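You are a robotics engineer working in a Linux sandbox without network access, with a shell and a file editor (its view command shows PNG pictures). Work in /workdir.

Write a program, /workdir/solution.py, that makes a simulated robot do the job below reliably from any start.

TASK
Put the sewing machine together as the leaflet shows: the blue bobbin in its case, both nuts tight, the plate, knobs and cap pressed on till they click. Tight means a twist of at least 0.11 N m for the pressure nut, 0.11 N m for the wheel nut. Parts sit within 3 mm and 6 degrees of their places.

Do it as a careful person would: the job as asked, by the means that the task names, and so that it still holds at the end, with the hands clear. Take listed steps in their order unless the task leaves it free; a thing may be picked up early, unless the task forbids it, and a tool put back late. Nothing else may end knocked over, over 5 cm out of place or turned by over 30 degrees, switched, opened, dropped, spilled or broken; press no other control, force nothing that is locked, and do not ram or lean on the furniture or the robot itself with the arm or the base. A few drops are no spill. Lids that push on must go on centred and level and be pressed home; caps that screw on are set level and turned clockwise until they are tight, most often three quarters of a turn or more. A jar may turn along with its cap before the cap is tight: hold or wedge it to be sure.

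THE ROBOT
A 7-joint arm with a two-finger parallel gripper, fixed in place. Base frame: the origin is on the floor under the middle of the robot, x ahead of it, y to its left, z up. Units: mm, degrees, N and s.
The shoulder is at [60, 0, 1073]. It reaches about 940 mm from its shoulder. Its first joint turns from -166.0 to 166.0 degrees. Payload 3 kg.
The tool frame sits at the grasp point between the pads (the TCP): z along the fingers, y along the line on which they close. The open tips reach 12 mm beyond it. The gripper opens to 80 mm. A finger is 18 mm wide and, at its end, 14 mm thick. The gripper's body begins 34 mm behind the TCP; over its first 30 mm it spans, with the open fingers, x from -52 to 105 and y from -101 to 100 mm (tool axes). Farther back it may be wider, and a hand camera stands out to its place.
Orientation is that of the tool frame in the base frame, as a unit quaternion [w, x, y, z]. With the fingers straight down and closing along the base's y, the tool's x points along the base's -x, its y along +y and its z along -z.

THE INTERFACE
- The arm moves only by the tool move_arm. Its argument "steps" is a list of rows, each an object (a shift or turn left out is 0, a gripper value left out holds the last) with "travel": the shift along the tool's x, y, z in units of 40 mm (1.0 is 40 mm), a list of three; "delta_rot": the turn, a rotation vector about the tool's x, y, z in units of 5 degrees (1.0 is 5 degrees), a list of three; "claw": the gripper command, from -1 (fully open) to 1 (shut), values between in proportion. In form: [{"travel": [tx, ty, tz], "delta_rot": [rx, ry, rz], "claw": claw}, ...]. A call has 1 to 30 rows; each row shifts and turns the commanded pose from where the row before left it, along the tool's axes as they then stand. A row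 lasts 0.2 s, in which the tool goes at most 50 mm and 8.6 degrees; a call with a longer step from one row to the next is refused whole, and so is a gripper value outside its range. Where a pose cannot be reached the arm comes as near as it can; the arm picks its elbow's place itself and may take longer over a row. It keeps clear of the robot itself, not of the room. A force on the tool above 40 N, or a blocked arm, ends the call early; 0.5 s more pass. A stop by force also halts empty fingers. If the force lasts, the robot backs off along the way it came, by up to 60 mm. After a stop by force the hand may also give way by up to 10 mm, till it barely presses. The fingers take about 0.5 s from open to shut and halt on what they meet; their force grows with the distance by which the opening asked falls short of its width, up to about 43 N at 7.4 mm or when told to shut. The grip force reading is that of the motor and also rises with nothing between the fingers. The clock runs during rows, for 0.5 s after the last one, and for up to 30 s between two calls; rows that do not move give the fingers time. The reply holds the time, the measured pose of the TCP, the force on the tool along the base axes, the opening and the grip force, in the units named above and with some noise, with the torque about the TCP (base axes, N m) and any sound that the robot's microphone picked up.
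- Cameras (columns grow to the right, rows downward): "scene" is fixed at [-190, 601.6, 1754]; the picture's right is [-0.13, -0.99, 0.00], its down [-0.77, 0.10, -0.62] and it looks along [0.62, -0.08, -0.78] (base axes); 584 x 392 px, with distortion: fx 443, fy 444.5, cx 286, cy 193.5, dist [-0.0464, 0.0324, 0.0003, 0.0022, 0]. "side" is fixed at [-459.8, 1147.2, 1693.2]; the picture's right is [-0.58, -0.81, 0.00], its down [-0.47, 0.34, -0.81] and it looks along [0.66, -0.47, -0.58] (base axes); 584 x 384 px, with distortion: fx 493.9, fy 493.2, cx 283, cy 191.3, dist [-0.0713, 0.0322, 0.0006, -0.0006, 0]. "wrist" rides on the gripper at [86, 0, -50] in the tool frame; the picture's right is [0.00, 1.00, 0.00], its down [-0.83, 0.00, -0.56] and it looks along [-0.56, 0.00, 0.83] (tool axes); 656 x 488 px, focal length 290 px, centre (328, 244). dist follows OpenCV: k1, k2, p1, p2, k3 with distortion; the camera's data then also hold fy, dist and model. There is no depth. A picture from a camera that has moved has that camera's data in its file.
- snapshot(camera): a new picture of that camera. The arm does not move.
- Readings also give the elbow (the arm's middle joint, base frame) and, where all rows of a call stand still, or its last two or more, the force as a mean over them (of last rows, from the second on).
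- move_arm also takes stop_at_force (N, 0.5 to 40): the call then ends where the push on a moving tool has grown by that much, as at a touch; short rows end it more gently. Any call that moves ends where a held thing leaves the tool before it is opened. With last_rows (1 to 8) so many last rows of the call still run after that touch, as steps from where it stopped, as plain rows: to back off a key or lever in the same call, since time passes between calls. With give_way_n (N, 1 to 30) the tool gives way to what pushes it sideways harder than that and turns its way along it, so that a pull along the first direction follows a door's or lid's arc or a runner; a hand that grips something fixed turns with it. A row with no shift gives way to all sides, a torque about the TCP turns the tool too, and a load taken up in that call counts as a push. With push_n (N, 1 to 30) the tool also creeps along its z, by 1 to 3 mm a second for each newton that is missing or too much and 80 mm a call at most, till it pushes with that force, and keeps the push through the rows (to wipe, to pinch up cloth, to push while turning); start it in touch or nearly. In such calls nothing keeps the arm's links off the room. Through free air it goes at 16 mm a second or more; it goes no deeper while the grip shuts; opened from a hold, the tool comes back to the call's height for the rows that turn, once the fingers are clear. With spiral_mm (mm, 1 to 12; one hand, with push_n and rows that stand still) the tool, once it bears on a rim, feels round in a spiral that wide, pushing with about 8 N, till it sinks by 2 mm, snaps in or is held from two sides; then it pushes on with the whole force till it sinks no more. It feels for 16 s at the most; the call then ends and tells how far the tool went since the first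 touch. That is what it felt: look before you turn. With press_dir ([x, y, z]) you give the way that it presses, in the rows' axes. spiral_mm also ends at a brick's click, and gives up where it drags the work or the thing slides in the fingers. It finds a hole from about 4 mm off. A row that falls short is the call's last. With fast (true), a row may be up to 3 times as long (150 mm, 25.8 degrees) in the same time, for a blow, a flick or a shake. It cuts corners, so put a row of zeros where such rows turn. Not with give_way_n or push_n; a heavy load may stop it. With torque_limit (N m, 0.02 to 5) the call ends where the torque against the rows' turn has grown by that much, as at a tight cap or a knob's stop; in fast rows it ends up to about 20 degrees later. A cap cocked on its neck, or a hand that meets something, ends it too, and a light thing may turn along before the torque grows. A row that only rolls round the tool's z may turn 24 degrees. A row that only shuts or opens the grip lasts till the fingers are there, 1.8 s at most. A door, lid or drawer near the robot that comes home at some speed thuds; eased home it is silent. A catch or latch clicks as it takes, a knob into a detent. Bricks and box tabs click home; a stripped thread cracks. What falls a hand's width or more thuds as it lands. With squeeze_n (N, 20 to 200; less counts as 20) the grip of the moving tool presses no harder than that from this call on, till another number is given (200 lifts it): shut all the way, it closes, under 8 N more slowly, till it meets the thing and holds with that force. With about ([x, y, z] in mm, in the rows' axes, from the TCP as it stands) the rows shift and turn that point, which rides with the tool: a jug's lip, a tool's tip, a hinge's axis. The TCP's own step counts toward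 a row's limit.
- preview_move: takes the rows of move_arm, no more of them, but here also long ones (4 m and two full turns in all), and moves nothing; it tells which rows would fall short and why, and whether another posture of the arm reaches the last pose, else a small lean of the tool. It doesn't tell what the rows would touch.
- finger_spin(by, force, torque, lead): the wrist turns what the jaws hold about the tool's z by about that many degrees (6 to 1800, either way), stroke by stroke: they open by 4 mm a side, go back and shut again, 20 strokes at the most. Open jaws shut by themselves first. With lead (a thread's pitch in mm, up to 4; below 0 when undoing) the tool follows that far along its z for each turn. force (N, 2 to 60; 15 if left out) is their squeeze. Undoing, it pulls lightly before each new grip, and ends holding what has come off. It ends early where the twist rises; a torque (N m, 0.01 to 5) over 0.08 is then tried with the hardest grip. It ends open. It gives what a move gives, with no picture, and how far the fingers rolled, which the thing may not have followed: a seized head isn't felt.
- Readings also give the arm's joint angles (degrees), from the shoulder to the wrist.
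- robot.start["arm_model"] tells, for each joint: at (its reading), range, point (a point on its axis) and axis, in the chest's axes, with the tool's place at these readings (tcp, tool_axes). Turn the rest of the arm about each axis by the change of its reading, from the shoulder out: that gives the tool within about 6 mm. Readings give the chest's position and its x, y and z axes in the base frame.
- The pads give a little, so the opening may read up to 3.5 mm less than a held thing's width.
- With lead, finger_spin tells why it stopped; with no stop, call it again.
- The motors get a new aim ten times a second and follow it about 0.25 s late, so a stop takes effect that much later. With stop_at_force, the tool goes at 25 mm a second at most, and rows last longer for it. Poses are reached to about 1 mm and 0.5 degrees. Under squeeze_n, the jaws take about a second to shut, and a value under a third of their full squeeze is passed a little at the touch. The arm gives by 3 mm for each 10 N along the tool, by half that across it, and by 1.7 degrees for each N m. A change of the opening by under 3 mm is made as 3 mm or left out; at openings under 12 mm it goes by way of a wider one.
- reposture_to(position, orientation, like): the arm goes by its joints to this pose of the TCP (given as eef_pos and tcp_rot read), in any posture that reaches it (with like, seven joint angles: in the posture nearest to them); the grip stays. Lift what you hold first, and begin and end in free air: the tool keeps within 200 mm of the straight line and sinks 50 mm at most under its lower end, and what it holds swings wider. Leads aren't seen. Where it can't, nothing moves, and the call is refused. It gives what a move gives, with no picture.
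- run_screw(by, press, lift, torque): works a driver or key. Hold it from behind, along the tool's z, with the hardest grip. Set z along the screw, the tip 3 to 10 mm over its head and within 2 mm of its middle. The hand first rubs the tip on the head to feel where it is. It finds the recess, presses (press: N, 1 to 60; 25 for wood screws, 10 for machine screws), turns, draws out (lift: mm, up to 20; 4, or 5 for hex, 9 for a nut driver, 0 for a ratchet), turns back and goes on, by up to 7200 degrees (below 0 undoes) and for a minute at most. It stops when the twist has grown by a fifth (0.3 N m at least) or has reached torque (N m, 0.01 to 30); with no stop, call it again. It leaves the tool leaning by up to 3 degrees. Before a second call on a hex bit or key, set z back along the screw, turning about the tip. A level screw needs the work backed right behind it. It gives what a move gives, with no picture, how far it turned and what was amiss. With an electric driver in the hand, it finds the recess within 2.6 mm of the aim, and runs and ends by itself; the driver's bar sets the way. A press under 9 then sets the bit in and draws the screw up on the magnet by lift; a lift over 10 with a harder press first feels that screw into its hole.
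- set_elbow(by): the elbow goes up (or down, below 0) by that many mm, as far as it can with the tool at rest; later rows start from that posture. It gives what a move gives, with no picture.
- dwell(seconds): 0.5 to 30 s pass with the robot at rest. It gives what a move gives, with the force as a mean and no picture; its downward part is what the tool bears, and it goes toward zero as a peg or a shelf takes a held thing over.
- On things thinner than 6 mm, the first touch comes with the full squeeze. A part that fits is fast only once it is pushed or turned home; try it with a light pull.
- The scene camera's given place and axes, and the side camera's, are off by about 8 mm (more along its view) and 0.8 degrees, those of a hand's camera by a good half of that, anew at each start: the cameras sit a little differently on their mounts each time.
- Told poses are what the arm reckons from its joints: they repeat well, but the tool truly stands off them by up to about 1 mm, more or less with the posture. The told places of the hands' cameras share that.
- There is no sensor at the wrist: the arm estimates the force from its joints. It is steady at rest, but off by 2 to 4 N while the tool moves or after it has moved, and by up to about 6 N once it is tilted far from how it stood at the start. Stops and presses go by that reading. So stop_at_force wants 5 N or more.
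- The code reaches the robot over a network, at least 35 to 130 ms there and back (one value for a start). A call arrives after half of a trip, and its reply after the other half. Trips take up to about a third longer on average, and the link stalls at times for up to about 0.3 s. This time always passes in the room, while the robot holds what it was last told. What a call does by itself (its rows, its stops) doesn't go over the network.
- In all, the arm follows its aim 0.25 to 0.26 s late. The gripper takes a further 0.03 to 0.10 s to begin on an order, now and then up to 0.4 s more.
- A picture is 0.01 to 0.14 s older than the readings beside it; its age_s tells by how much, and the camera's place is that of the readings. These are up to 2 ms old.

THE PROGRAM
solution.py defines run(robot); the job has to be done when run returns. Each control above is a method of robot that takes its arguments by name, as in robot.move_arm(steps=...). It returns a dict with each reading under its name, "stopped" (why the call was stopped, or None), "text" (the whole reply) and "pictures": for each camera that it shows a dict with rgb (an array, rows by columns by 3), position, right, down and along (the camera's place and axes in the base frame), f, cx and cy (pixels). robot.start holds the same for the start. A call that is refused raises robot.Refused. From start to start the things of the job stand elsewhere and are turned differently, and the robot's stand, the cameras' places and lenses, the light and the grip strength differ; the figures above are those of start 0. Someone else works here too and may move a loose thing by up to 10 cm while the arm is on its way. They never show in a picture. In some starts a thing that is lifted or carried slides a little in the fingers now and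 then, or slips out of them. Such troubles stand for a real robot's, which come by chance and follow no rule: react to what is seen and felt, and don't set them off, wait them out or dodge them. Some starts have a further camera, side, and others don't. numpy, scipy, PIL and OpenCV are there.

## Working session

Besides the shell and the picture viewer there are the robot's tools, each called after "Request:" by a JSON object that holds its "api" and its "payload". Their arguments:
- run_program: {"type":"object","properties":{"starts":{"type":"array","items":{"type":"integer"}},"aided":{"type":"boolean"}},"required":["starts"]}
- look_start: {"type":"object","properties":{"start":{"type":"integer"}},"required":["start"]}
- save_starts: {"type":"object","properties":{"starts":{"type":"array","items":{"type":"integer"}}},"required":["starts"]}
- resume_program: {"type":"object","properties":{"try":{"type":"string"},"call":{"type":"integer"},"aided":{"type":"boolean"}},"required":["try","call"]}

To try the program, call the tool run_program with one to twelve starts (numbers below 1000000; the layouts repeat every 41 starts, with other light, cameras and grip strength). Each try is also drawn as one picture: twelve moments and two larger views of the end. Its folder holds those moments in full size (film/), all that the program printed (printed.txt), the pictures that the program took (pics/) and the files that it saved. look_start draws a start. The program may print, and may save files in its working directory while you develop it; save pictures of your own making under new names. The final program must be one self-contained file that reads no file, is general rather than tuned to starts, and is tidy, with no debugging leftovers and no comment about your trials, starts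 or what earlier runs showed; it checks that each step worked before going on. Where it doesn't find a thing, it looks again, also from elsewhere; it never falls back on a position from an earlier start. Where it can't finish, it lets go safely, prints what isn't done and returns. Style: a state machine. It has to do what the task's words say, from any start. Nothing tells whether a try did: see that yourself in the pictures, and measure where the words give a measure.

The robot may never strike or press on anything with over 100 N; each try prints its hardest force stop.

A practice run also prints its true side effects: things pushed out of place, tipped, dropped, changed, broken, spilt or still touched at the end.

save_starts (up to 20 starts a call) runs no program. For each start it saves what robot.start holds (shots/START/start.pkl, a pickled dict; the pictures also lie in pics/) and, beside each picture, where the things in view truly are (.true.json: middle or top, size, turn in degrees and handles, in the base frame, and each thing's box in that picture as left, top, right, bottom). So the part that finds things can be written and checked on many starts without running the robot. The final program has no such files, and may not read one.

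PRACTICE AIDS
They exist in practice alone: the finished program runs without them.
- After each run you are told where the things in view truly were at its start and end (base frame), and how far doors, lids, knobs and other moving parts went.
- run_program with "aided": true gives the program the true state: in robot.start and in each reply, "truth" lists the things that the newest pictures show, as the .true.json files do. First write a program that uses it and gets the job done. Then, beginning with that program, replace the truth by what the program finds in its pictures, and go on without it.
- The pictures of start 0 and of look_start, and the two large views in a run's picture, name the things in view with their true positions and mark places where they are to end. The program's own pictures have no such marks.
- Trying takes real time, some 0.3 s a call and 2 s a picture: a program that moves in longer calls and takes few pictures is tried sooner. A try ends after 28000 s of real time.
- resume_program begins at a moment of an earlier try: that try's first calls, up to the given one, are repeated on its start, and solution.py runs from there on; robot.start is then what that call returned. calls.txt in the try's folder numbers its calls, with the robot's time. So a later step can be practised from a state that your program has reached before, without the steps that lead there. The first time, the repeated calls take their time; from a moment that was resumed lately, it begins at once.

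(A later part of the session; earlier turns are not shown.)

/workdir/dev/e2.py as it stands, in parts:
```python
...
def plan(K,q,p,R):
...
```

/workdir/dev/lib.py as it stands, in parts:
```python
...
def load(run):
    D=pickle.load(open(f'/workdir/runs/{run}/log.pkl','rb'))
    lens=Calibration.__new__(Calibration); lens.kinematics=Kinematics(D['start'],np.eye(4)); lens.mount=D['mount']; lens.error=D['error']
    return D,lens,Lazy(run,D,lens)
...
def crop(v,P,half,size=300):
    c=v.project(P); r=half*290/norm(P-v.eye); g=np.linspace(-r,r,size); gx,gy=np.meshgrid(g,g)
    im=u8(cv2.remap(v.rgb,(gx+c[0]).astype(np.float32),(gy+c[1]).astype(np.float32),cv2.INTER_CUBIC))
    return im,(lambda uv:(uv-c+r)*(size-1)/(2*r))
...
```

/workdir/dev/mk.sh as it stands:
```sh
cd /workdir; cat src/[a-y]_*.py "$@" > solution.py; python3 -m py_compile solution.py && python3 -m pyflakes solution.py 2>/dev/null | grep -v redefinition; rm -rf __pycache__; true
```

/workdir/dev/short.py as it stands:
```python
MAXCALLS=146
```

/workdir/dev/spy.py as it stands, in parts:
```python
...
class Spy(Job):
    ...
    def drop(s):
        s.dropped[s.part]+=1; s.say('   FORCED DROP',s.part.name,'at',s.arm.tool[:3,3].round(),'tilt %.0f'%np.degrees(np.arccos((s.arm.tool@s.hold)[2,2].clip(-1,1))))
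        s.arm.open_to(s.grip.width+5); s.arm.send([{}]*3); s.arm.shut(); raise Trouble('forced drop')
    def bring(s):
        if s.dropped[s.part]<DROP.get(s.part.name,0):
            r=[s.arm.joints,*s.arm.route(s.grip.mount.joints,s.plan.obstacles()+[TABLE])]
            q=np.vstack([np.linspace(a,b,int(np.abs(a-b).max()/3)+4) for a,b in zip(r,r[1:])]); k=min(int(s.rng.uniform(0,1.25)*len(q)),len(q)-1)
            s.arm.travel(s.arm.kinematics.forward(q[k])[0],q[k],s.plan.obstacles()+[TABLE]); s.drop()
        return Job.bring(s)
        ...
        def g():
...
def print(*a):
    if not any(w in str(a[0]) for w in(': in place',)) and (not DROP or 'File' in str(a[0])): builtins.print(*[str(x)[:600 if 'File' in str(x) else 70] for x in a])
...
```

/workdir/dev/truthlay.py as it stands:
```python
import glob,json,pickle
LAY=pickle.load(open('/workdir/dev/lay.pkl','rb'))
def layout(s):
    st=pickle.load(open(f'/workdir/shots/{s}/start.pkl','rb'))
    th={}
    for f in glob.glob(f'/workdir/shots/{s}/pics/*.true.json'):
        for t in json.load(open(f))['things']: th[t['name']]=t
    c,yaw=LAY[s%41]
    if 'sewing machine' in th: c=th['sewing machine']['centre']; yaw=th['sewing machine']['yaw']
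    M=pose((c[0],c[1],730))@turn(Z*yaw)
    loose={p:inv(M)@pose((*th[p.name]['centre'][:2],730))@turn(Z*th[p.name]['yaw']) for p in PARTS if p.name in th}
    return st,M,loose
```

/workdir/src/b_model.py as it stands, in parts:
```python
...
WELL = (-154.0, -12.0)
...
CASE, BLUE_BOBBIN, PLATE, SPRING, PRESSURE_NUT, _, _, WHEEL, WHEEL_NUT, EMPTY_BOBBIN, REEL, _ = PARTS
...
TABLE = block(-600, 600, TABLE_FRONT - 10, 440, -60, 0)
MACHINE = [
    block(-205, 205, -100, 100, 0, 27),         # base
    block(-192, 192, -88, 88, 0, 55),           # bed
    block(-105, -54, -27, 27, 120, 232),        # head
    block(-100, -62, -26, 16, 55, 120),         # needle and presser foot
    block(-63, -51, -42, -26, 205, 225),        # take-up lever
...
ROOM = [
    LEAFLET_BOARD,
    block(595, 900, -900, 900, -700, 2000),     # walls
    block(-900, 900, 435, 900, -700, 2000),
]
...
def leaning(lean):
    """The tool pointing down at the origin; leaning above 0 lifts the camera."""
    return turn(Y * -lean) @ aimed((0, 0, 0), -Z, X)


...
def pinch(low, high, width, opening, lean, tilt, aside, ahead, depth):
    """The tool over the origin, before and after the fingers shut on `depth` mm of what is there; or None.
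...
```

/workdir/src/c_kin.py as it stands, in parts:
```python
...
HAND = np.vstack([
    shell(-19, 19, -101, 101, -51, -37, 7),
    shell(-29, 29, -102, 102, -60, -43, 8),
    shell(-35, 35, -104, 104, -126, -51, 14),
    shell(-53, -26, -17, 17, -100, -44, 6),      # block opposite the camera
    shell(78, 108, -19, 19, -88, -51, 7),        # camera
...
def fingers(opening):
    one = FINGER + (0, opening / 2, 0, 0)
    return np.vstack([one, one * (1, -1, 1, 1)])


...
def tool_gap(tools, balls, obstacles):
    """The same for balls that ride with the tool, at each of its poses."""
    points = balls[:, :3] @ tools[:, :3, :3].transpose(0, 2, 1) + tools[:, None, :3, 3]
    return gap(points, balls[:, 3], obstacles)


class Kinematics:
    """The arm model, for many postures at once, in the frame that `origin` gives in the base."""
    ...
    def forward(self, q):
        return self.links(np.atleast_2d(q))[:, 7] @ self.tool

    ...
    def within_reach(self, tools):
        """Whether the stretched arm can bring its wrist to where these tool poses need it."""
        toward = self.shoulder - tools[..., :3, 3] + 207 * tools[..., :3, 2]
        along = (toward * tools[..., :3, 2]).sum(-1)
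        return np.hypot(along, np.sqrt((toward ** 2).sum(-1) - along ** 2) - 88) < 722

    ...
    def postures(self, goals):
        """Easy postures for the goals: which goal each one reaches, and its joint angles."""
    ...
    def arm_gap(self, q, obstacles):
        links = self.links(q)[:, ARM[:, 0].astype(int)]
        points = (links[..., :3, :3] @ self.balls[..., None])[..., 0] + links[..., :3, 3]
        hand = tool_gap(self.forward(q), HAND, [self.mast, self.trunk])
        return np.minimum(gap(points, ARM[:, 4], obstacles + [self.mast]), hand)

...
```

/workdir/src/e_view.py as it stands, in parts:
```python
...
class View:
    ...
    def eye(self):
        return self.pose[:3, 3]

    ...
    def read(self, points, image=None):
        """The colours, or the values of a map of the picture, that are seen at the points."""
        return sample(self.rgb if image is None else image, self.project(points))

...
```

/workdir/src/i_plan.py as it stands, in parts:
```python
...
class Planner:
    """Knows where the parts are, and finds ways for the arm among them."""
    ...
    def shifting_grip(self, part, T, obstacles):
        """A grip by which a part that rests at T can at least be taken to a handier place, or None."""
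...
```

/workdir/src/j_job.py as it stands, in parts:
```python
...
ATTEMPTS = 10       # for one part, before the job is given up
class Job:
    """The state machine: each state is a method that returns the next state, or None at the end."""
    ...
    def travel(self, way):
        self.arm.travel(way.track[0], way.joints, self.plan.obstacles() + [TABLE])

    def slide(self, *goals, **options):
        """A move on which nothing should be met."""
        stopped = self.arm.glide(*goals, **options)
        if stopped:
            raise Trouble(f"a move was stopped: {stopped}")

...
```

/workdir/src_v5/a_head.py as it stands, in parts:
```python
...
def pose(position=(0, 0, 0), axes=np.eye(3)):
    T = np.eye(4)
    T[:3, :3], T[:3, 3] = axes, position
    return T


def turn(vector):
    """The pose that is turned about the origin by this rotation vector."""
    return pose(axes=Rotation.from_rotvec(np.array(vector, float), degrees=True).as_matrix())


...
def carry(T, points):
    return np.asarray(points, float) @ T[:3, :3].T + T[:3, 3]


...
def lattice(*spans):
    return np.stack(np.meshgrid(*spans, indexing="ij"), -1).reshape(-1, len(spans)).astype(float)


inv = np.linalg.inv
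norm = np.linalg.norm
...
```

```bash
cd /workdir; cat > dev/l4.py <<'E'
exec(open('/workdir/dev/lib.py').read())
D,lens,V=load('034_start45'); k=Kinematics(D['start'],D['origin']); print(k.low,k.high)
nut=np.array([178,150,0.]); obs=MACHINE+ROOM
rng=np.random.default_rng(0)
def evalu(par,mode):
    # par: yaw, lean, tilt, aside, ahead
    T=[]
    for yaw,lean,tilt,aside,ahead in par:
        if mode=='pinch':
            opening=min(80,32+6+2*abs(aside)); p=pinch(1.5,17,32,opening,lean,tilt,aside,ahead,3.995)
            T.append(None if p is None else (pose(nut)@turn(Z*yaw)@p[0],opening))
        else:
            H=turn(Z*yaw)@turn(X*tilt)@leaning(lean); opening=min(80,2*abs(aside)*3)
            c=carry(H,lattice((-9,9),np.array([opening/2,opening/2+14])*np.sign(aside),(12,))); low=c[c[:,2].argmin()]
            T.append((pose(nut+Z*17-low)@H,opening))
    ok=[i for i,t in enumerate(T) if t is not None]; G=np.array([T[i][0] for i in ok])
    room=np.array([min(tool_gap(T[i][0][None],np.vstack([HAND,fingers(T[i][1])]),obs)[0],tool_gap(T[i][0][None],HAND,[TABLE])[0]) for i in ok])
    toward = k.shoulder - G[..., :3, 3] + 207 * G[..., :3, 2]; along = (toward * G[..., :3, 2]).sum(-1)
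    reach=np.hypot(along, np.sqrt((toward ** 2).sum(-1) - along ** 2) - 88)
    return np.array(ok),G,room,reach
for mode in('pinch','touch'):
    N=30000
    par=np.column_stack([rng.uniform(0,360,N),rng.uniform(0,65,N),rng.uniform(-1,1,N)*(10 if mode=='pinch' else 45),rng.uniform(-25,25,N),rng.uniform(-8,0,N)])
    ok,G,room,reach=evalu(par,mode)
    for lim in(700,715,722,727,740,760):
        m=np.flatnonzero(reach<lim); 
        if len(m): j=m[room[m].argmax()]; print(mode,'reach<',lim,'best room %.1f'%room[j],par[ok[j]].round(),(room[m]>2).sum())
    m=np.flatnonzero((reach<727)&(room>0))[:300]
    if len(m):
        idx,q=k.postures(G[m]); g=k.arm_gap(q,obs+[TABLE]); 
        for j in np.argsort(-np.minimum(g,room[m][idx]*3))[:5]: print('   arm gap %.1f hand %.1f'%(g[j],room[m][idx[j]]),par[ok[m[idx[j]]]].round(),q[j].round())
E
time python3 dev/l4.py
```

```text
[-164.  -99. -164.    6. -164.  -33. -209.] [164.  99. 164. 174. 164. 179. 119.]
pinch reach< 700 best room 12.9 [59. 19. -8. 18. -5.] 222
pinch reach< 715 best room 18.8 [55. 13. -5. 17. -7.] 747
pinch reach< 722 best room 19.5 [59. 11. -4. 16. -7.] 1046
pinch reach< 727 best room 21.9 [63.  9. -8. 18. -7.] 1301
pinch reach< 740 best room 26.5 [61.  7. -7. 24. -6.] 2097
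pinch reach< 760 best room 30.6 [54.  1. -8. 25. -6.] 3533
   arm gap -31.4 hand 6.9 [ 85.   8.   6. -24.  -0.] [  22.   84.   11.   30.   -3.   60. -196.]
   arm gap -32.0 hand 2.5 [127.   2.  -2.  14.  -4.] [ 46.  91. -63.  32.  68.  72. 115.]
   arm gap -32.6 hand 6.9 [ 85.   8.   6. -24.  -0.] [  21.   84.   14.   30.   -6.   60. -195.]
   arm gap -35.6 hand 2.6 [121.  19.   2. -15.  -1.] [ 29.  79. -10.  41.  31.  53. 115.]
   arm gap -35.6 hand 1.1 [124.   6.   2.  22.  -1.] [ 45.  84. -46.  39.  57.  68. 115.]
touch reach< 700 best room 23.8 [ 75.  15. -37. -13.  -0.] 721
touch reach< 715 best room 27.7 [ 91.   6. -34. -20.  -6.] 1229
touch reach< 722 best room 32.2 [72.  7.  7. 15. -7.] 1464
touch reach< 727 best room 32.5 [75.  6. 11. 18. -0.] 1641
touch reach< 740 best room 37.2 [ 89.   1. -30. -20.  -0.] 2282
touch reach< 760 best room 40.6 [ 95.   2.  -3. -22.  -6.] 3311
   arm gap -11.6 hand 0.1 [118.  42.  33.   1.  -5.] [ 18.  83.   4.  35.  53.  68. 115.]
   arm gap -21.7 hand 23.9 [89. 14. 30. 16. -2.] [  16.   79.   24.   39.   11.   62. -205.]
   arm gap -24.2 hand 6.8 [242.   0. -43. -19.  -1.] [ 22.  82.   2.  31.  45.  70. -13.]
   arm gap -24.6 hand 21.8 [82. 13. 32. 11. -4.] [  17.   78.   19.   40.   18.   59. -202.]
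   arm gap -24.8 hand 6.8 [242.   0. -43. -19.  -1.] [ 20.  82.   7.  32.  39.  69. -12.]
real	0m28.911s
user	0m28.595s
sys	0m0.141s
```

```bash
cd /workdir; cat > dev/l5.py <<'E'
exec(open('/workdir/dev/lib.py').read())
from scipy.optimize import differential_evolution
D,lens,V=load('034_start45'); k=Kinematics(D['start'],D['origin'])
nut=np.array([178,150,0.]); obs=MACHINE+ROOM
FL=lattice((-9,9),(0,14),(12,))
def cost(q,mode,show=False):
    q=q.T; T=k.forward(q)
    if mode=='pinch': opening=np.full(len(q),80.)
    else: opening=np.full(len(q),80.)
    F=fingers(80); 
    arm=k.arm_gap(q,obs+[TABLE]); hand=np.minimum(tool_gap(T,np.vstack([HAND,F]),obs),tool_gap(T,HAND,[TABLE]))
    corners=np.vstack([FL+(0,40,0),(FL+(0,40,0))*(1,-1,1)]); C=corners@T[:,:3,:3].transpose(0,2,1)+T[:,None,:3,3]
    if mode=='pinch':
        top=((nut+Z*13-T[:,:3,3])[:,None]@T[:,:3,:3])[:,0]
        pen=np.maximum(np.abs(top[:,0])-7,0)+np.maximum(np.abs(top[:,1])-21,0)+np.maximum(top[:,2]-11,0)+np.maximum(np.abs(T[:,2,1])-.17,0)*100+np.maximum(1-C[...,2].min(1),0)
    else:
        low=C[np.arange(len(q)),C[...,2].argmin(1)]; d=low-nut
        if mode=='top': pen=np.maximum(norm(d[:,:2],axis=1)-11,0)+np.abs(d[:,2]-17)
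        else: pen=np.maximum(norm(d[:,:2]-(-22,0),axis=1)-6,0)+np.maximum(np.abs(d[:,2]-7)-5,0)
    if show: print(mode,'arm %.1f hand %.1f pen %.1f'%(arm[0],hand[0],pen[0]),q[0].round(),T[0,:3,2].round(2),T[0,:3,1].round(2))
    return pen*2-np.minimum(arm,hand+8)
for mode in('pinch','top','side'):
  for seed in range(3):
    lo,hi=k.low+3,k.high-3; lo[3]=20; lo[0],hi[0],lo[1],hi[3]=-30,80,40,90
    r=differential_evolution(cost,list(zip(lo,hi)),args=(mode,),vectorized=True,updating='deferred',popsize=25,maxiter=700,seed=seed,tol=1e-3,polish=False,recombination=.95,mutation=(.4,.9))
    cost(r.x[:,None],mode,True)
E
time python3 dev/l5.py
```

```text
pinch arm 60.0 hand 60.0 pen 0.0 [ 22.  75. 102.  86.  60.  47.  63.] [-0.71 -0.25  0.66] [-0.3   0.95  0.04]
pinch arm 60.0 hand 60.0 pen 0.0 [ 15.  90. 100.  25.  77.  86. -89.] [-0.08  0.01  1.  ] [-0.07 -1.    0.  ]
pinch arm 60.0 hand 60.0 pen 0.0 [ 12.  53.  88.  47.  99.  71. -93.] [-0.3  -0.15  0.94] [ 0.17 -0.98 -0.11]
top arm -23.2 hand -9.2 pen 0.0 [  64.   84.  -48.   68.   19.   10. -128.] [ 0.55  0.49 -0.67] [ 0.67 -0.74 -0.  ]
top arm 15.5 hand 7.5 pen 0.0 [ 11.  86.  21.  30.  36.  79. -63.] [-0.78  0.3  -0.54] [-0.62 -0.47  0.63]
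top arm -13.2 hand -14.0 pen 0.0 [ 44.  90. -14.  28. -65.  64. -27.] [ 0.92  0.2  -0.34] [-0.07 -0.77 -0.63]
side arm 0.2 hand -14.0 pen 0.0 [ 12.  77.  14.  58. 103.  49.  23.] [-0.39  0.9  -0.16] [0.86 0.42 0.27]
side arm -12.4 hand -13.1 pen 0.0 [ 34.  91.  19.  27. -81.  54. -83.] [ 0.71  0.33 -0.63] [ 0.42 -0.91 -0.  ]
side arm -13.1 hand -14.0 pen 0.0 [  34.   90.   23.   28.  -99.   71. -197.] [ 0.9   0.19 -0.38] [0.16 0.67 0.72]
real	0m17.210s
user	0m16.115s
sys	0m0.959s
```

```bash
cd /workdir; sed -i 's/np.maximum(top\[:,2\]-11,0)/np.maximum(np.abs(top[:,2]-3)-8,0)/; s/for seed in range(3)/for seed in range(6)/; s/lo\[0\],hi\[0\],lo\[1\],hi\[3\]=-30,80,40,90/lo[0],hi[0],lo[1],hi[3]=-30,25 if seed<4 else 70,60,60/' dev/l5.py; time python3 dev/l5.py
```

```text
pinch arm -20.7 hand -5.9 pen 0.0 [20. 85. 18. 27. -2. 70. 73.] [-0.28  0.08 -0.96] [0.1  0.99 0.05]
pinch arm -56.0 hand -8.0 pen 0.0 [ 12.  76.  34.  60. -84.  42. -98.] [ 0.44  0.36 -0.82] [ 0.65 -0.76  0.02]
pinch arm -3.6 hand -14.0 pen 0.0 [ 24.  95. -25.  29. 113.  77.  66.] [-0.72  0.67 -0.21] [ 0.69  0.72 -0.09]
pinch arm -20.7 hand -5.0 pen 0.0 [  20.   85.   17.   27.   -0.   71. -109.] [-0.28  0.07 -0.96] [-0.07 -1.   -0.06]
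pinch arm 4.3 hand -14.0 pen 0.0 [  11.   93.   17.   29.   60.   70. -116.] [-0.75  0.58 -0.31] [-0.61 -0.79  0.01]
pinch arm -9.8 hand -14.0 pen 0.0 [   6.   85.   22.   47. -103.  -16. -127.] [ 0.01  0.84 -0.54] [0.98 0.1  0.17]
top arm 17.3 hand 9.3 pen 0.0 [ 14.  86.  10.  28.  49.  81. 116.] [-0.79  0.32 -0.52] [ 0.61  0.47 -0.64]
top arm 15.6 hand 7.6 pen 0.0 [ 15.  88.   9.  24.  47.  82. -63.] [-0.78  0.3  -0.54] [-0.62 -0.47  0.63]
top arm -2.5 hand -10.5 pen 0.0 [ 16.  82.  -2.  48. -75. -19.  63.] [ 0.12  0.82 -0.56] [-0.99  0.14 -0.  ]
top arm 5.4 hand -14.0 pen 0.0 [  -5.   83.   40.   60.   84.   45. -179.] [-0.38  0.93 -0.02] [-0.78 -0.33 -0.54]
top arm 14.9 hand 6.9 pen 0.0 [ 25.  92. -42.  23.  99.  91. -65.] [-0.79  0.3  -0.54] [-0.61 -0.47  0.63]
top arm -13.1 hand -14.0 pen 0.0 [  41.   89.    1.   29.  -81.   76. -171.] [ 0.97  0.07 -0.25] [0.22 0.3  0.93]
side arm 1.2 hand -7.0 pen 0.0 [ 10.  90.  32.  28.  27.  79. -57.] [-0.82  0.29 -0.49] [-0.57 -0.43  0.7 ]
side arm -2.8 hand -14.0 pen 0.0 [  12.   81.    9.   52.  100.   69. -187.] [-0.59  0.8   0.01] [-0.52 -0.37 -0.77]
side arm -3.8 hand -14.0 pen 0.0 [  7.  85.  19.  46. -99. -17.  54.] [ 0.03  0.84 -0.54] [-0.99 -0.05 -0.13]
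side arm -4.0 hand -14.0 pen 0.0 [   7.   90.   26.   35. -120.  -19.   52.] [-0.01  0.87 -0.49] [-0.9  -0.22 -0.38]
side arm -0.7 hand -14.0 pen 0.0 [ 28.  84. -23.  52. 126.  87. -16.] [-0.68  0.73  0.03] [0.33 0.26 0.91]
side arm -12.4 hand -10.9 pen 0.0 [ 39.  91.  -4.  26. -54.  48. -88.] [ 0.69  0.33 -0.65] [ 0.43 -0.9  -0.  ]
real	0m36.814s
user	0m34.109s
sys	0m2.467s
```

```bash
cd /workdir; cat > dev/l6.py <<'E'
exec(open('/workdir/dev/lib.py').read())
D,lens,V=load('034_start45')
class A: pass
arm=A(); arm.kinematics=Kinematics(D['start'],D['origin']); arm.joints=np.array([10,20,0,90,0,90,0.]); plan=Planner(arm)
for y in(150,130,110):
    o=[]
    for x in(210,225,240,255,270,290,320):
        if y<125 and x<225: o.append('   '); continue
        t=time.time(); g=plan.shifting_grip(WHEEL_NUT,pose((x,y,0)),MACHINE+ROOM); o.append('%d:%s(%.0fs)'%(x,'%.0f'%g.way.cost if g else '-',time.time()-t))
    print(y,*o,flush=True)
E
time python3 dev/l6.py
```

```text
150 210:-(14s) 225:-(18s) 240:-(21s) 255:-(24s) 270:8(23s) 290:6(21s) 320:5(18s)
130 210:-(10s) 225:-(13s) 240:9(19s) 255:5(27s) 270:3(30s) 290:2(34s) 320:4(0s)
110     225:-(12s) 240:3(21s) 255:5(0s) 270:2(0s) 290:2(0s) 320:1(0s)
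real	5m5.816s
user	5m2.888s
sys	0m0.301s
```

```bash
cd /workdir; cat > dev/l7.py <<'E'
exec(open('/workdir/dev/lib.py').read())
D,lens,V=load('034_start45')
class A: pass
arm=A(); k=arm.kinematics=Kinematics(D['start'],D['origin']); arm.joints=np.array([10,20,0,90,0,90,0.]); plan=Planner(arm)
obs=MACHINE+ROOM; balls=np.vstack([HAND,fingers(80)])
ang=lattice(np.arange(0,360,5),np.arange(-45,46,5),np.arange(10,61,5))
H=np.array([turn(Z*a)@turn(X*t)@leaning(l)@pose((9,-54*(np.sign(-(turn(X*t)@leaning(l))[2,1]) or 1),-12)) for a,t,l in ang])
for nut in([178,150,17.],[175,147,17.],[181,153,17]):
  for off in ((0,0,0),(8,0,0),(6,6,0),(0,8,0),(6,-6,0)):
    t0=time.time(); G=pose(np.add(nut,off))@H; ok=k.within_reach(G); i=np.flatnonzero(ok)
    room=np.minimum(tool_gap(G[i],balls,obs),tool_gap(G[i],HAND,[TABLE])); m=room>2.5; i,room=i[m],room[m]
    idx,q=k.postures(G[i]); g=k.arm_gap(q,obs+[TABLE]); good=g>12
    print(nut,off,len(i),'good',good.sum(),'t%.0f'%(time.time()-t0))
    for j in np.argsort(-np.minimum(g-8,room[idx]))[:3]: print('   arm %.1f hand %.1f'%(g[j],room[idx[j]]),ang[i[idx[j]]],q[j].round())
  break
E
time python3 dev/l7.py
```

```text
[178, 150, 17.0] (0, 0, 0) 1155 good 0 t3
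   arm 1.1 hand 2.9 [125.  40.  45.] [ 21.  84.  -8.  32.  66.  82. 115.]
   arm -15.5 hand 3.9 [120.  25.  25.] [ 31.  76. -17.  42.  55.  74. 115.]
   arm -17.9 hand 14.8 [95. 45. 25.] [  -1.   91.   62.   43.  -15.   62. -205.]
[178, 150, 17.0] (8, 0, 0) 1215 good 3 t3
   arm 18.0 hand 2.7 [135.  35.  55.] [ 14.  84.   7.  33.  55.  81. 105.]
   arm 19.1 hand 2.6 [130.  40.  55.] [ 16.  82.   1.  37.  65.  80. 108.]
   arm 19.0 hand 2.6 [130.  40.  55.] [ 13.  82.   8.  38.  58.  78. 109.]
[178, 150, 17.0] (6, 6, 0) 1264 good 0 t3
   arm -6.3 hand 2.7 [120.  40.  45.] [ 19.  79.  -2.  40.  63.  75. 115.]
   arm -17.9 hand 3.3 [120.  35.  40.] [ 19.  77.   2.  42.  53.  71. 115.]
   arm -19.2 hand 24.9 [90. 30. 15.] [  17.   85.   27.   28.    7.   66. -205.]
[178, 150, 17.0] (0, 8, 0) 1271 good 0 t4
   arm -19.9 hand 4.5 [125.  30.  35.] [ 23.  84.  -6.  29.  52.  78. 115.]
   arm -20.5 hand 3.7 [125.  25.  30.] [ 23.  78.  -1.  38.  42.  72. 113.]
   arm -21.4 hand 25.9 [90. 30. 15.] [  17.   84.   25.   30.    9.   65. -205.]
[178, 150, 17.0] (6, -6, 0) 1120 good 3 t3
   arm 18.4 hand 5.9 [130.  40.  50.] [ 14.  85.   8.  30.  52.  82. 113.]
   arm 18.4 hand 2.9 [125.  45.  50.] [ 21.  83. -13.  34.  76.  84. 115.]
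   arm 18.4 hand 2.9 [125.  45.  50.] [ 21.  83. -12.  34.  76.  84. 115.]
real	0m19.607s
user	0m18.594s
sys	0m0.961s
```

```bash
cd /workdir; cat > dev/well.py <<'E'
DROP={'bobbin case':1,'wound bobbin':1,'cover plate':1}; ONLY=tuple(DROP); ATTEMPTS=4; MAXCALLS=700
def _bring(s):
    if s.dropped[s.part]<DROP.get(s.part.name,0):
        s.travel(s.grip.mount); a=s.rng.uniform(0,2*np.pi); r=s.rng.uniform(4,22)
        off=np.array([-abs(np.cos(a))*r,np.sin(a)*r,s.rng.uniform(0,15)]); s.slide(pose(off)@s.arm.aim); s.drop()
    return Job.bring(s)
Spy.bring=_bring
E
sh dev/mk.sh dev/spy.py dev/well.py
```

```text
(no output)
```

Request:
{"api": "run_program", "payload": {"starts": [1,3,5,6,7,9], "aided": true}}

```text
start 1: the program ran to its end; ended at 1244 s after 701 calls; force stops 0; side effects: none; picture: runs/039_start1/film.png
truly, at the start (base frame, mm): bobbin case middle [345.0, 381.0, 738.0], turned -127.0 degrees; wound bobbin middle [370.0, 590.0, 736.0], turned 156.0 degrees; presser spring middle [278.0, 668.0, 740.0], turned 91.0 degrees; hand wheel middle [843.0, 118.0, 748.0], turned -38.0 degrees; thread reel middle [650.0, -33.0, 752.0], turned 141.0 degrees; empty bobbin middle [268.0, 467.0, 736.0], turned 41.0 degrees; cover plate middle [232.0, 629.0, 738.0], turned 53.0 degrees; pressure nut middle [225.0, 718.0, 737.0], turned 31.0 degrees; tension knob middle [578.0, 168.0, 740.0], turned -57.0 degrees; stitch knob middle [405.0, 226.0, 741.0], turned 99.0 degrees; wheel nut middle [670.0, 94.0, 738.0], turned 120.0 degrees; reel cap middle [802.0, 253.0, 737.0], turned 154.0 degrees
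truly, at the end (base frame, mm): bobbin case middle [433.0, 505.0, 782.0], turned -104.0 degrees; wound bobbin middle [427.0, 520.0, 786.0], turned -170.0 degrees; presser spring middle [278.0, 668.0, 740.0], turned 91.0 degrees; hand wheel middle [843.0, 118.0, 748.0], turned -38.0 degrees; thread reel middle [650.0, -33.0, 752.0], turned 141.0 degrees; empty bobbin middle [268.0, 467.0, 736.0], turned 41.0 degrees; cover plate middle [394.0, 530.0, 794.0], turned -43.0 degrees; pressure nut middle [225.0, 718.0, 737.0], turned 31.0 degrees; tension knob middle [578.0, 168.0, 740.0], turned -57.0 degrees; stitch knob middle [405.0, 226.0, 741.0], turned 99.0 degrees; wheel nut middle [670.0, 94.0, 738.0], turned 120.0 degrees; reel cap middle [802.0, 253.0, 737.0], turned 154.0 degrees; sewing machine middle [544.0, 410.0, 872.0], turned -45.0 degrees
ook in outlooks for view in self.look(*outlook)):
                                                          ~~~~~~~~~^^^^^^^^^^
  File "solution.py", line 1539, in look
    view = self.snap()
  File "solution.py", line 1993, in snap
    v=Job.snap(s); d=s.robot.last
  File "solution.py", line 1526, in snap
    picture = self.robot.snapshot(camera="wrist")["pictures"]["wrist"]
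              ~~~~~~~~~~~~~~~~~~~^^^^^^^^^^^^^^^^
  File "solution.py", line 2053, in f
    if s.spy.calls>MAXCALLS: raise KeyError('call cap')
                             ^^^^^^^^^^^^^^^^^^^^^^^^^^
KeyError: 'call cap'

rss 388 cpu 231
skipped ['bobbin case', 'wound bobbin']

start 3: the program ran to its end; ended at 849 s after 503 calls; force stops 0; side effects: none; picture: runs/039_start3/film.png
truly, at the start (base frame, mm): bobbin case middle [244.0, 542.0, 738.0], turned 1.0 degrees; wound bobbin middle [252.0, 834.0, 736.0], turned -106.0 degrees; presser spring middle [365.0, 404.0, 740.0], turned -1.0 degrees; hand wheel middle [746.0, 434.0, 748.0], turned 172.0 degrees; thread reel middle [132.0, 601.0, 752.0], turned -80.0 degrees; empty bobbin middle [190.0, 568.0, 736.0], turned 99.0 degrees; cover plate middle [89.0, 780.0, 738.0], turned -163.0 degrees; pressure nut middle [210.0, 773.0, 737.0], turned -165.0 degrees; tension knob middle [518.0, 364.0, 740.0], turned -97.0 degrees; stitch knob middle [290.0, 477.0, 741.0], turned 7.0 degrees; wheel nut middle [498.0, 253.0, 738.0], turned 147.0 degrees; reel cap middle [426.0, 397.0, 737.0], turned 86.0 degrees
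truly, at the end (base frame, mm): bobbin case middle [286.0, 722.0, 781.0], turned -50.0 degrees; wound bobbin middle [289.0, 881.0, 736.0], turned -90.0 degrees; presser spring middle [365.0, 404.0, 740.0], turned -1.0 degrees; hand wheel middle [746.0, 434.0, 748.0], turned 172.0 degrees; thread reel middle [132.0, 601.0, 752.0], turned -80.0 degrees; empty bobbin middle [190.0, 568.0, 736.0], turned 99.0 degrees; cover plate middle [277.0, 722.0, 803.0], turned 133.0 degrees; pressure nut middle [210.0, 773.0, 737.0], turned -165.0 degrees; tension knob middle [518.0, 364.0, 740.0], turned -97.0 degrees; stitch knob middle [290.0, 477.0, 741.0], turned 7.0 degrees; wheel nut middle [498.0, 253.0, 738.0], turned 147.0 degrees; reel cap middle [426.0, 397.0, 737.0], turned 86.0 degrees; sewing machine middle [403.0, 622.0, 872.0], turned -45.0 degrees
rss 343 cpu 211
skipped ['bobbin case', 'wound bobbin', 'cover plate']

start 5: the program ran to its end; ended at 1245 s after 696 calls; force stops 0; side effects: none; picture: runs/039_start5/film.png
truly, at the start (base frame, mm): bobbin case middle [278.0, 824.0, 738.0], turned -41.0 degrees; wound bobbin middle [264.0, 535.0, 736.0], turned 56.0 degrees; presser spring middle [212.0, 591.0, 740.0], turned -161.0 degrees; hand wheel middle [843.0, 374.0, 748.0], turned -39.0 degrees; thread reel middle [371.0, 428.0, 752.0], turned 46.0 degrees; empty bobbin middle [334.0, 749.0, 736.0], turned 77.0 degrees; cover plate middle [249.0, 665.0, 738.0], turned 20.0 degrees; pressure nut middle [345.0, 700.0, 737.0], turned -145.0 degrees; tension knob middle [381.0, 501.0, 740.0], turned 171.0 degrees; stitch knob middle [451.0, 400.0, 741.0], turned 158.0 degrees; wheel nut middle [648.0, 222.0, 738.0], turned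 107.0 degrees; reel cap middle [723.0, 348.0, 737.0], turned -108.0 degrees
truly, at the end (base frame, mm): bobbin case middle [428.0, 652.0, 780.0], turned 175.0 degrees; wound bobbin middle [413.0, 664.0, 790.0], turned 19.0 degrees; presser spring middle [212.0, 591.0, 740.0], turned -161.0 degrees; hand wheel middle [843.0, 374.0, 748.0], turned -39.0 degrees; thread reel middle [305.0, 536.0, 752.0], turned 152.0 degrees; empty bobbin middle [334.0, 749.0, 736.0], turned 77.0 degrees; cover plate middle [411.0, 642.0, 800.0], turned -41.0 degrees; pressure nut middle [345.0, 700.0, 737.0], turned -145.0 degrees; tension knob middle [381.0, 501.0, 740.0], turned 171.0 degrees; stitch knob middle [451.0, 400.0, 741.0], turned 158.0 degrees; wheel nut middle [648.0, 222.0, 738.0], turned 107.0 degrees; reel cap middle [723.0, 348.0, 737.0], turned -108.0 degrees; sewing machine middle [544.0, 552.0, 872.0], turned -45.0 degrees
rss 349 cpu 269
skipped ['bobbin case', 'wound bobbin', 'cover plate']

start 6: the program ran to its end; ended at 1234 s after 701 calls; force stops 0; side effects: none; picture: runs/039_start6/film.png
truly, at the start (base frame, mm): bobbin case middle [223.0, 501.0, 738.0], turned -30.0 degrees; wound bobbin middle [295.0, 476.0, 736.0], turned -56.0 degrees; presser spring middle [304.0, 797.0, 740.0], turned -61.0 degrees; hand wheel middle [741.0, 302.0, 748.0], turned -77.0 degrees; thread reel middle [700.0, 48.0, 752.0], turned 82.0 degrees; empty bobbin middle [112.0, 608.0, 736.0], turned 75.0 degrees; cover plate middle [222.0, 628.0, 738.0], turned -101.0 degrees; pressure nut middle [310.0, 411.0, 737.0], turned 18.0 degrees; tension knob middle [218.0, 429.0, 740.0], turned 125.0 degrees; stitch knob middle [454.0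, 232.0, 741.0], turned 103.0 degrees; wheel nut middle [604.0, 194.0, 738.0], turned 81.0 degrees; reel cap middle [384.0, 262.0, 737.0], turned 146.0 degrees
truly, at the end (base frame, mm): bobbin case middle [364.0, 573.0, 782.0], turned -135.0 degrees; wound bobbin middle [359.0, 588.0, 775.0], turned -135.0 degrees; presser spring middle [304.0, 797.0, 740.0], turned -61.0 degrees; hand wheel middle [741.0, 302.0, 748.0], turned -77.0 degrees; thread reel middle [700.0, 48.0, 752.0], turned 82.0 degrees; empty bobbin middle [112.0, 608.0, 736.0], turned 75.0 degrees; cover plate middle [340.0, 571.0, 802.0], turned -45.0 degrees; pressure nut middle [310.0, 411.0, 737.0], turned 18.0 degrees; tension knob middle [218.0, 429.0, 740.0], turned 125.0 degrees; stitch knob middle [454.0, 232.0, 741.0], turned 103.0 degrees; wheel nut middle [604.0, 194.0, 738.0], turned 81.0 degrees; reel cap middle [384.0, 262.0, 737.0], turned 146.0 degrees; sewing machine middle [474.0, 481.0, 872.0], turned -45.0 degrees; leaflet middle [411.0, 914.0, 863.0], turned -35.0 degrees
            ~~~~~~~~~^^^^^^^^^^
  File "solution.py", line 1539, in look
    view = self.snap()
  File "solution.py", line 1993, in snap
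    v=Job.snap(s); d=s.robot.last
  File "solution.py", line 1525, in snap
    self.arm.send([{}])
    ~~~~~~~~~~~~~^^^^^^
  File "solution.py", line 531, in send
    return self.note(self.robot.move_arm(steps=rows, **options))
                     ~~~~~~~~~~~~~~~~~~~^^^^^^^^^^^^^^^^^^^^^^^
  File "solution.py", line 2053, in f
    if s.spy.calls>MAXCALLS: raise KeyError('call cap')
                             ^^^^^^^^^^^^^^^^^^^^^^^^^^
KeyError: 'call cap'

rss 386 cpu 282
skipped ['bobbin case', 'wound bobbin']

start 7: the program ran to its end; ended at 1170 s after 701 calls; force stops 0; side effects: none; picture: runs/039_start7/film.png
truly, at the start (base frame, mm): bobbin case middle [343.0, 330.0, 738.0], turned -63.0 degrees; wound bobbin middle [316.0, 605.0, 736.0], turned 152.0 degrees; presser spring middle [397.0, 441.0, 740.0], turned -57.0 degrees; hand wheel middle [777.0, 42.0, 748.0], turned 52.0 degrees; thread reel middle [331.0, 400.0, 752.0], turned -156.0 degrees; empty bobbin middle [368.0, 618.0, 736.0], turned 154.0 degrees; cover plate middle [452.0, 313.0, 738.0], turned 119.0 degrees; pressure nut middle [395.0, 377.0, 737.0], turned 101.0 degrees; tension knob middle [554.0, 245.0, 740.0], turned 73.0 degrees; stitch knob middle [634.0, 111.0, 741.0], turned 113.0 degrees; wheel nut middle [818.0, 174.0, 738.0], turned -153.0 degrees; reel cap middle [617.0, 191.0, 737.0], turned -112.0 degrees
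truly, at the end (base frame, mm): bobbin case middle [500.0, 509.0, 783.0], turned -176.0 degrees; wound bobbin middle [477.0, 510.0, 792.0], turned 106.0 degrees; presser spring middle [397.0, 441.0, 740.0], turned -57.0 degrees; hand wheel middle [777.0, 42.0, 748.0], turned 52.0 degrees; thread reel middle [331.0, 400.0, 752.0], turned -156.0 degrees; empty bobbin middle [368.0, 618.0, 736.0], turned 154.0 degrees; cover plate middle [491.0, 509.0, 810.0], turned -45.0 degrees; pressure nut middle [395.0, 377.0, 737.0], turned 101.0 degrees; tension knob middle [554.0, 245.0, 740.0], turned 73.0 degrees; stitch knob middle [634.0, 111.0, 741.0], turned 113.0 degrees; wheel nut middle [818.0, 174.0, 738.0], turned -153.0 degrees; reel cap middle [617.0, 191.0, 737.0], turned -112.0 degrees; sewing machine middle [615.0, 410.0, 872.0], turned -45.0 degrees
 File "solution.py", line 1552, in look_round
    views += self.look(eye, target, out)
             ~~~~~~~~~^^^^^^^^^^^^^^^^^^
  File "solution.py", line 1539, in look
    view = self.snap()
  File "solution.py", line 1993, in snap
    v=Job.snap(s); d=s.robot.last
  File "solution.py", line 1526, in snap
    picture = self.robot.snapshot(camera="wrist")["pictures"]["wrist"]
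              ~~~~~~~~~~~~~~~~~~~^^^^^^^^^^^^^^^^
  File "solution.py", line 2053, in f
    if s.spy.calls>MAXCALLS: raise KeyError('call cap')
                             ^^^^^^^^^^^^^^^^^^^^^^^^^^
KeyError: 'call cap'

rss 357 cpu 260
skipped ['bobbin case', 'wound bobbin']

start 9: the program ran to its end; ended at 1181 s after 701 calls; force stops 0; side effects: none; picture: runs/039_start9/film.png
truly, at the start (base frame, mm): bobbin case middle [583.0, 436.0, 738.0], turned -144.0 degrees; wound bobbin middle [541.0, 256.0, 736.0], turned -89.0 degrees; presser spring middle [617.0, 110.0, 740.0], turned 149.0 degrees; hand wheel middle [895.0, -282.0, 748.0], turned 143.0 degrees; thread reel middle [560.0, -266.0, 752.0], turned -130.0 degrees; empty bobbin middle [824.0, 342.0, 736.0], turned 3.0 degrees; cover plate middle [697.0, 418.0, 738.0], turned -95.0 degrees; pressure nut middle [594.0, -81.0, 737.0], turned 94.0 degrees; tension knob middle [637.0, 173.0, 740.0], turned -43.0 degrees; stitch knob middle [574.0, 175.0, 741.0], turned 160.0 degrees; wheel nut middle [576.0, 64.0, 738.0], turned 119.0 degrees; reel cap middle [658.0, -263.0, 737.0], turned 87.0 degrees
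truly, at the end (base frame, mm): bobbin case middle [772.0, 207.0, 783.0], turned 161.0 degrees; wound bobbin middle [747.0, 220.0, 788.0], turned -134.0 degrees; presser spring middle [617.0, 110.0, 740.0], turned 149.0 degrees; hand wheel middle [895.0, -282.0, 748.0], turned 143.0 degrees; thread reel middle [560.0, -266.0, 752.0], turned -130.0 degrees; empty bobbin middle [824.0, 342.0, 736.0], turned 3.0 degrees; cover plate middle [626.0, 478.0, 738.0], turned -89.0 degrees; pressure nut middle [594.0, -81.0, 737.0], turned 94.0 degrees; tension knob middle [637.0, 173.0, 740.0], turned -43.0 degrees; stitch knob middle [574.0, 175.0, 741.0], turned 160.0 degrees; wheel nut middle [576.0, 64.0, 738.0], turned 119.0 degrees; reel cap middle [658.0, -263.0, 737.0], turned 87.0 degrees; leaflet middle [1033.0, 413.0, 863.0], turned -78.0 degrees; sewing machine middle [775.0, 55.0, 872.0], turned -90.0 degrees
^^^^^^^^^^^^^^^^^^^^^^^^^^^^^^^^^^^^
  File "solution.py", line 621, in reposture
    stopped = self.note(self.robot.reposture_to(position=in_base[:3, 3].tolist(), orientation=[w, x, y, z],
                        ~~~~~~~~~~~~~~~~~~~~~~~^^^^^^^^^^^^^^^^^^^^^^^^^^^^^^^^^^^^^^^^^^^^^^^^^^^^^^^^^^^^
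                                                like=q.tolist()))
                                                ^^^^^^^^^^^^^^^^
  File "solution.py", line 2053, in f
    if s.spy.calls>MAXCALLS: raise KeyError('call cap')
                             ^^^^^^^^^^^^^^^^^^^^^^^^^^
KeyError: 'call cap'

rss 390 cpu 214
skipped ['bobbin case', 'wound bobbin']
```

```bash
cd /workdir; grep -h -E "FORCED|SKIP" runs/039_*/spy.txt | cut -c1-100; cat > dev/w1.py <<'E'
exec(open('/workdir/dev/lib.py').read())
out=[]
for run in sys.argv[1:]:
    D,lens,V=load(run); ks=[k for k,l in enumerate(D['log']) if l['name']=='search_seat bobbin case'][:3]
    t=[t for k in ks for t in D['log'][k]['truth'] if t['name']=='bobbin case'][0]; print(run,carry(inv(D['origin']),t['centre'])-(*WELL,0),{k:x for k,x in t.items() if k not in('name','box')},[V[k].eye.round() for k in ks])
    ims=[crop(V[k],np.array([*WELL,52]),42,200)[0] for k in ks]
    while len(ims)<3: ims.append(ims[0]*0)
    out.append(np.hstack(ims))
cv2.imwrite('/tmp/c1.png',np.vstack([np.hstack(out[i:i+2]) for i in range(0,len(out),2)])[...,::-1])
E
python3 dev/w1.py $(ls runs | grep 039_)
```

```text
   FORCED DROP bobbin case at [-160.  -10.  129.] tilt 0
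   SKIP bobbin case [-145.67  -11.01   52.05] 132
   FORCED DROP wound bobbin at [-158.   -9.  122.] tilt 0
   SKIP wound bobbin [-161.23   -6.77   55.05] 47
   FORCED DROP cover plate at [-172.  -22.  114.] tilt 0
   FORCED DROP bobbin case at [-159.   -9.  128.] tilt 0
   SKIP bobbin case [-155.22  -12.08   51.41] 44
   SKIP wound bobbin [-264.86  101.73    5.41] 0
   FORCED DROP cover plate at [-159.  -14.  124.] tilt 0
   SKIP cover plate [-160.87  -19.15   72.41] 17
   FORCED DROP bobbin case at [-168.  -13.  116.] tilt 0
   SKIP bobbin case [-149.5   -11.84   50.62] 142
   FORCED DROP wound bobbin at [-170.  -16.  122.] tilt 0
   SKIP wound bobbin [-173.54  -16.1    57.62] 0
   FORCED DROP cover plate at [-157.  -26.  117.] tilt 0
   SKIP cover plate [-159.39  -30.23   69.62] 14
   FORCED DROP bobbin case at [-159.  -12.  120.] tilt 0
   SKIP bobbin case [-144.16  -11.05   51.51] 90
   FORCED DROP wound bobbin at [-160.   -7.  124.] tilt 0
   SKIP wound bobbin [-157.6    -6.12   44.51] 90
   FORCED DROP cover plate at [-161.  -26.  114.] tilt 0
   FORCED DROP bobbin case at [-173.   -4.  122.] tilt 0
   SKIP bobbin case [-155.88  -10.36   52.87] 59
   FORCED DROP wound bobbin at [-176.  -20.  115.] tilt 0
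   SKIP wound bobbin [-169.32  -26.62   61.87] 76
   FORCED DROP cover plate at [-162.  -17.  117.] tilt 0
   FORCED DROP bobbin case at [-157.   -1.  123.] tilt 0
   SKIP bobbin case [-154.42   -2.81   52.82] 56
   FORCED DROP wound bobbin at [-167.  -28.  114.] tilt 0
   SKIP wound bobbin [-166.41  -27.82   57.82] 0
039_start1 [ 8.33  0.99 52.05] {'centre': [434.0, 505.0, 783.0], 'size': [35.0, 35.0, 16.0], 'yaw': -105.0, 'tilt': 132, 'foot_top_z': [759.0, 806.0]} [array([-154., -128.,  209.]), array([-270.,  -12.,  209.]), array([-153.,  153.,  273.])]
039_start3 [-1.22 -0.08 51.41] {'centre': [286.0, 723.0, 782.0], 'size': [35.0, 35.0, 16.0], 'yaw': -49.0, 'tilt': 44, 'foot_top_z': [759.0, 804.0]} [array([ -96., -112.,  209.]), array([-254.,  -70.,  209.]), array([ -96., -113.,  209.])]
039_start5 [ 4.5   0.16 50.62] {'centre': [431.0, 648.0, 781.0], 'size': [35.0, 35.0, 16.0], 'yaw': 175.0, 'tilt': 142, 'foot_top_z': [760.0, 803.0]} [array([ -96., -113.,  209.]), array([-254.,  -71.,  209.]), array([-212.,   88.,  209.])]
039_start6 [ 9.84  0.95 51.51] {'centre': [365.0, 574.0, 782.0], 'size': [35.0, 35.0, 16.0], 'yaw': -135.0, 'tilt': 90, 'foot_top_z': [758.0, 807.0]} [array([ -96., -112.,  209.]), array([-254.,  -70.,  209.]), array([-154.,  153.,  272.])]
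039_start7 [-1.88  1.64 52.87] {'centre': [498.0, 512.0, 783.0], 'size': [35.0, 35.0, 16.0], 'yaw': -177.0, 'tilt': 59, 'foot_top_z': [763.0, 803.0]} [array([-154., -127.,  210.]), array([-270.,  -12.,  209.]), array([-154.,  153.,  273.])]
039_start9 [-0.42  9.19 52.82] {'centre': [772.0, 208.0, 783.0], 'size': [35.0, 35.0, 16.0], 'yaw': 161.0, 'tilt': 56, 'foot_top_z': [761.0, 804.0]} [array([ -96., -112.,  209.]), array([-255.,  -70.,  209.]), array([-212.,   88.,  209.])]
```

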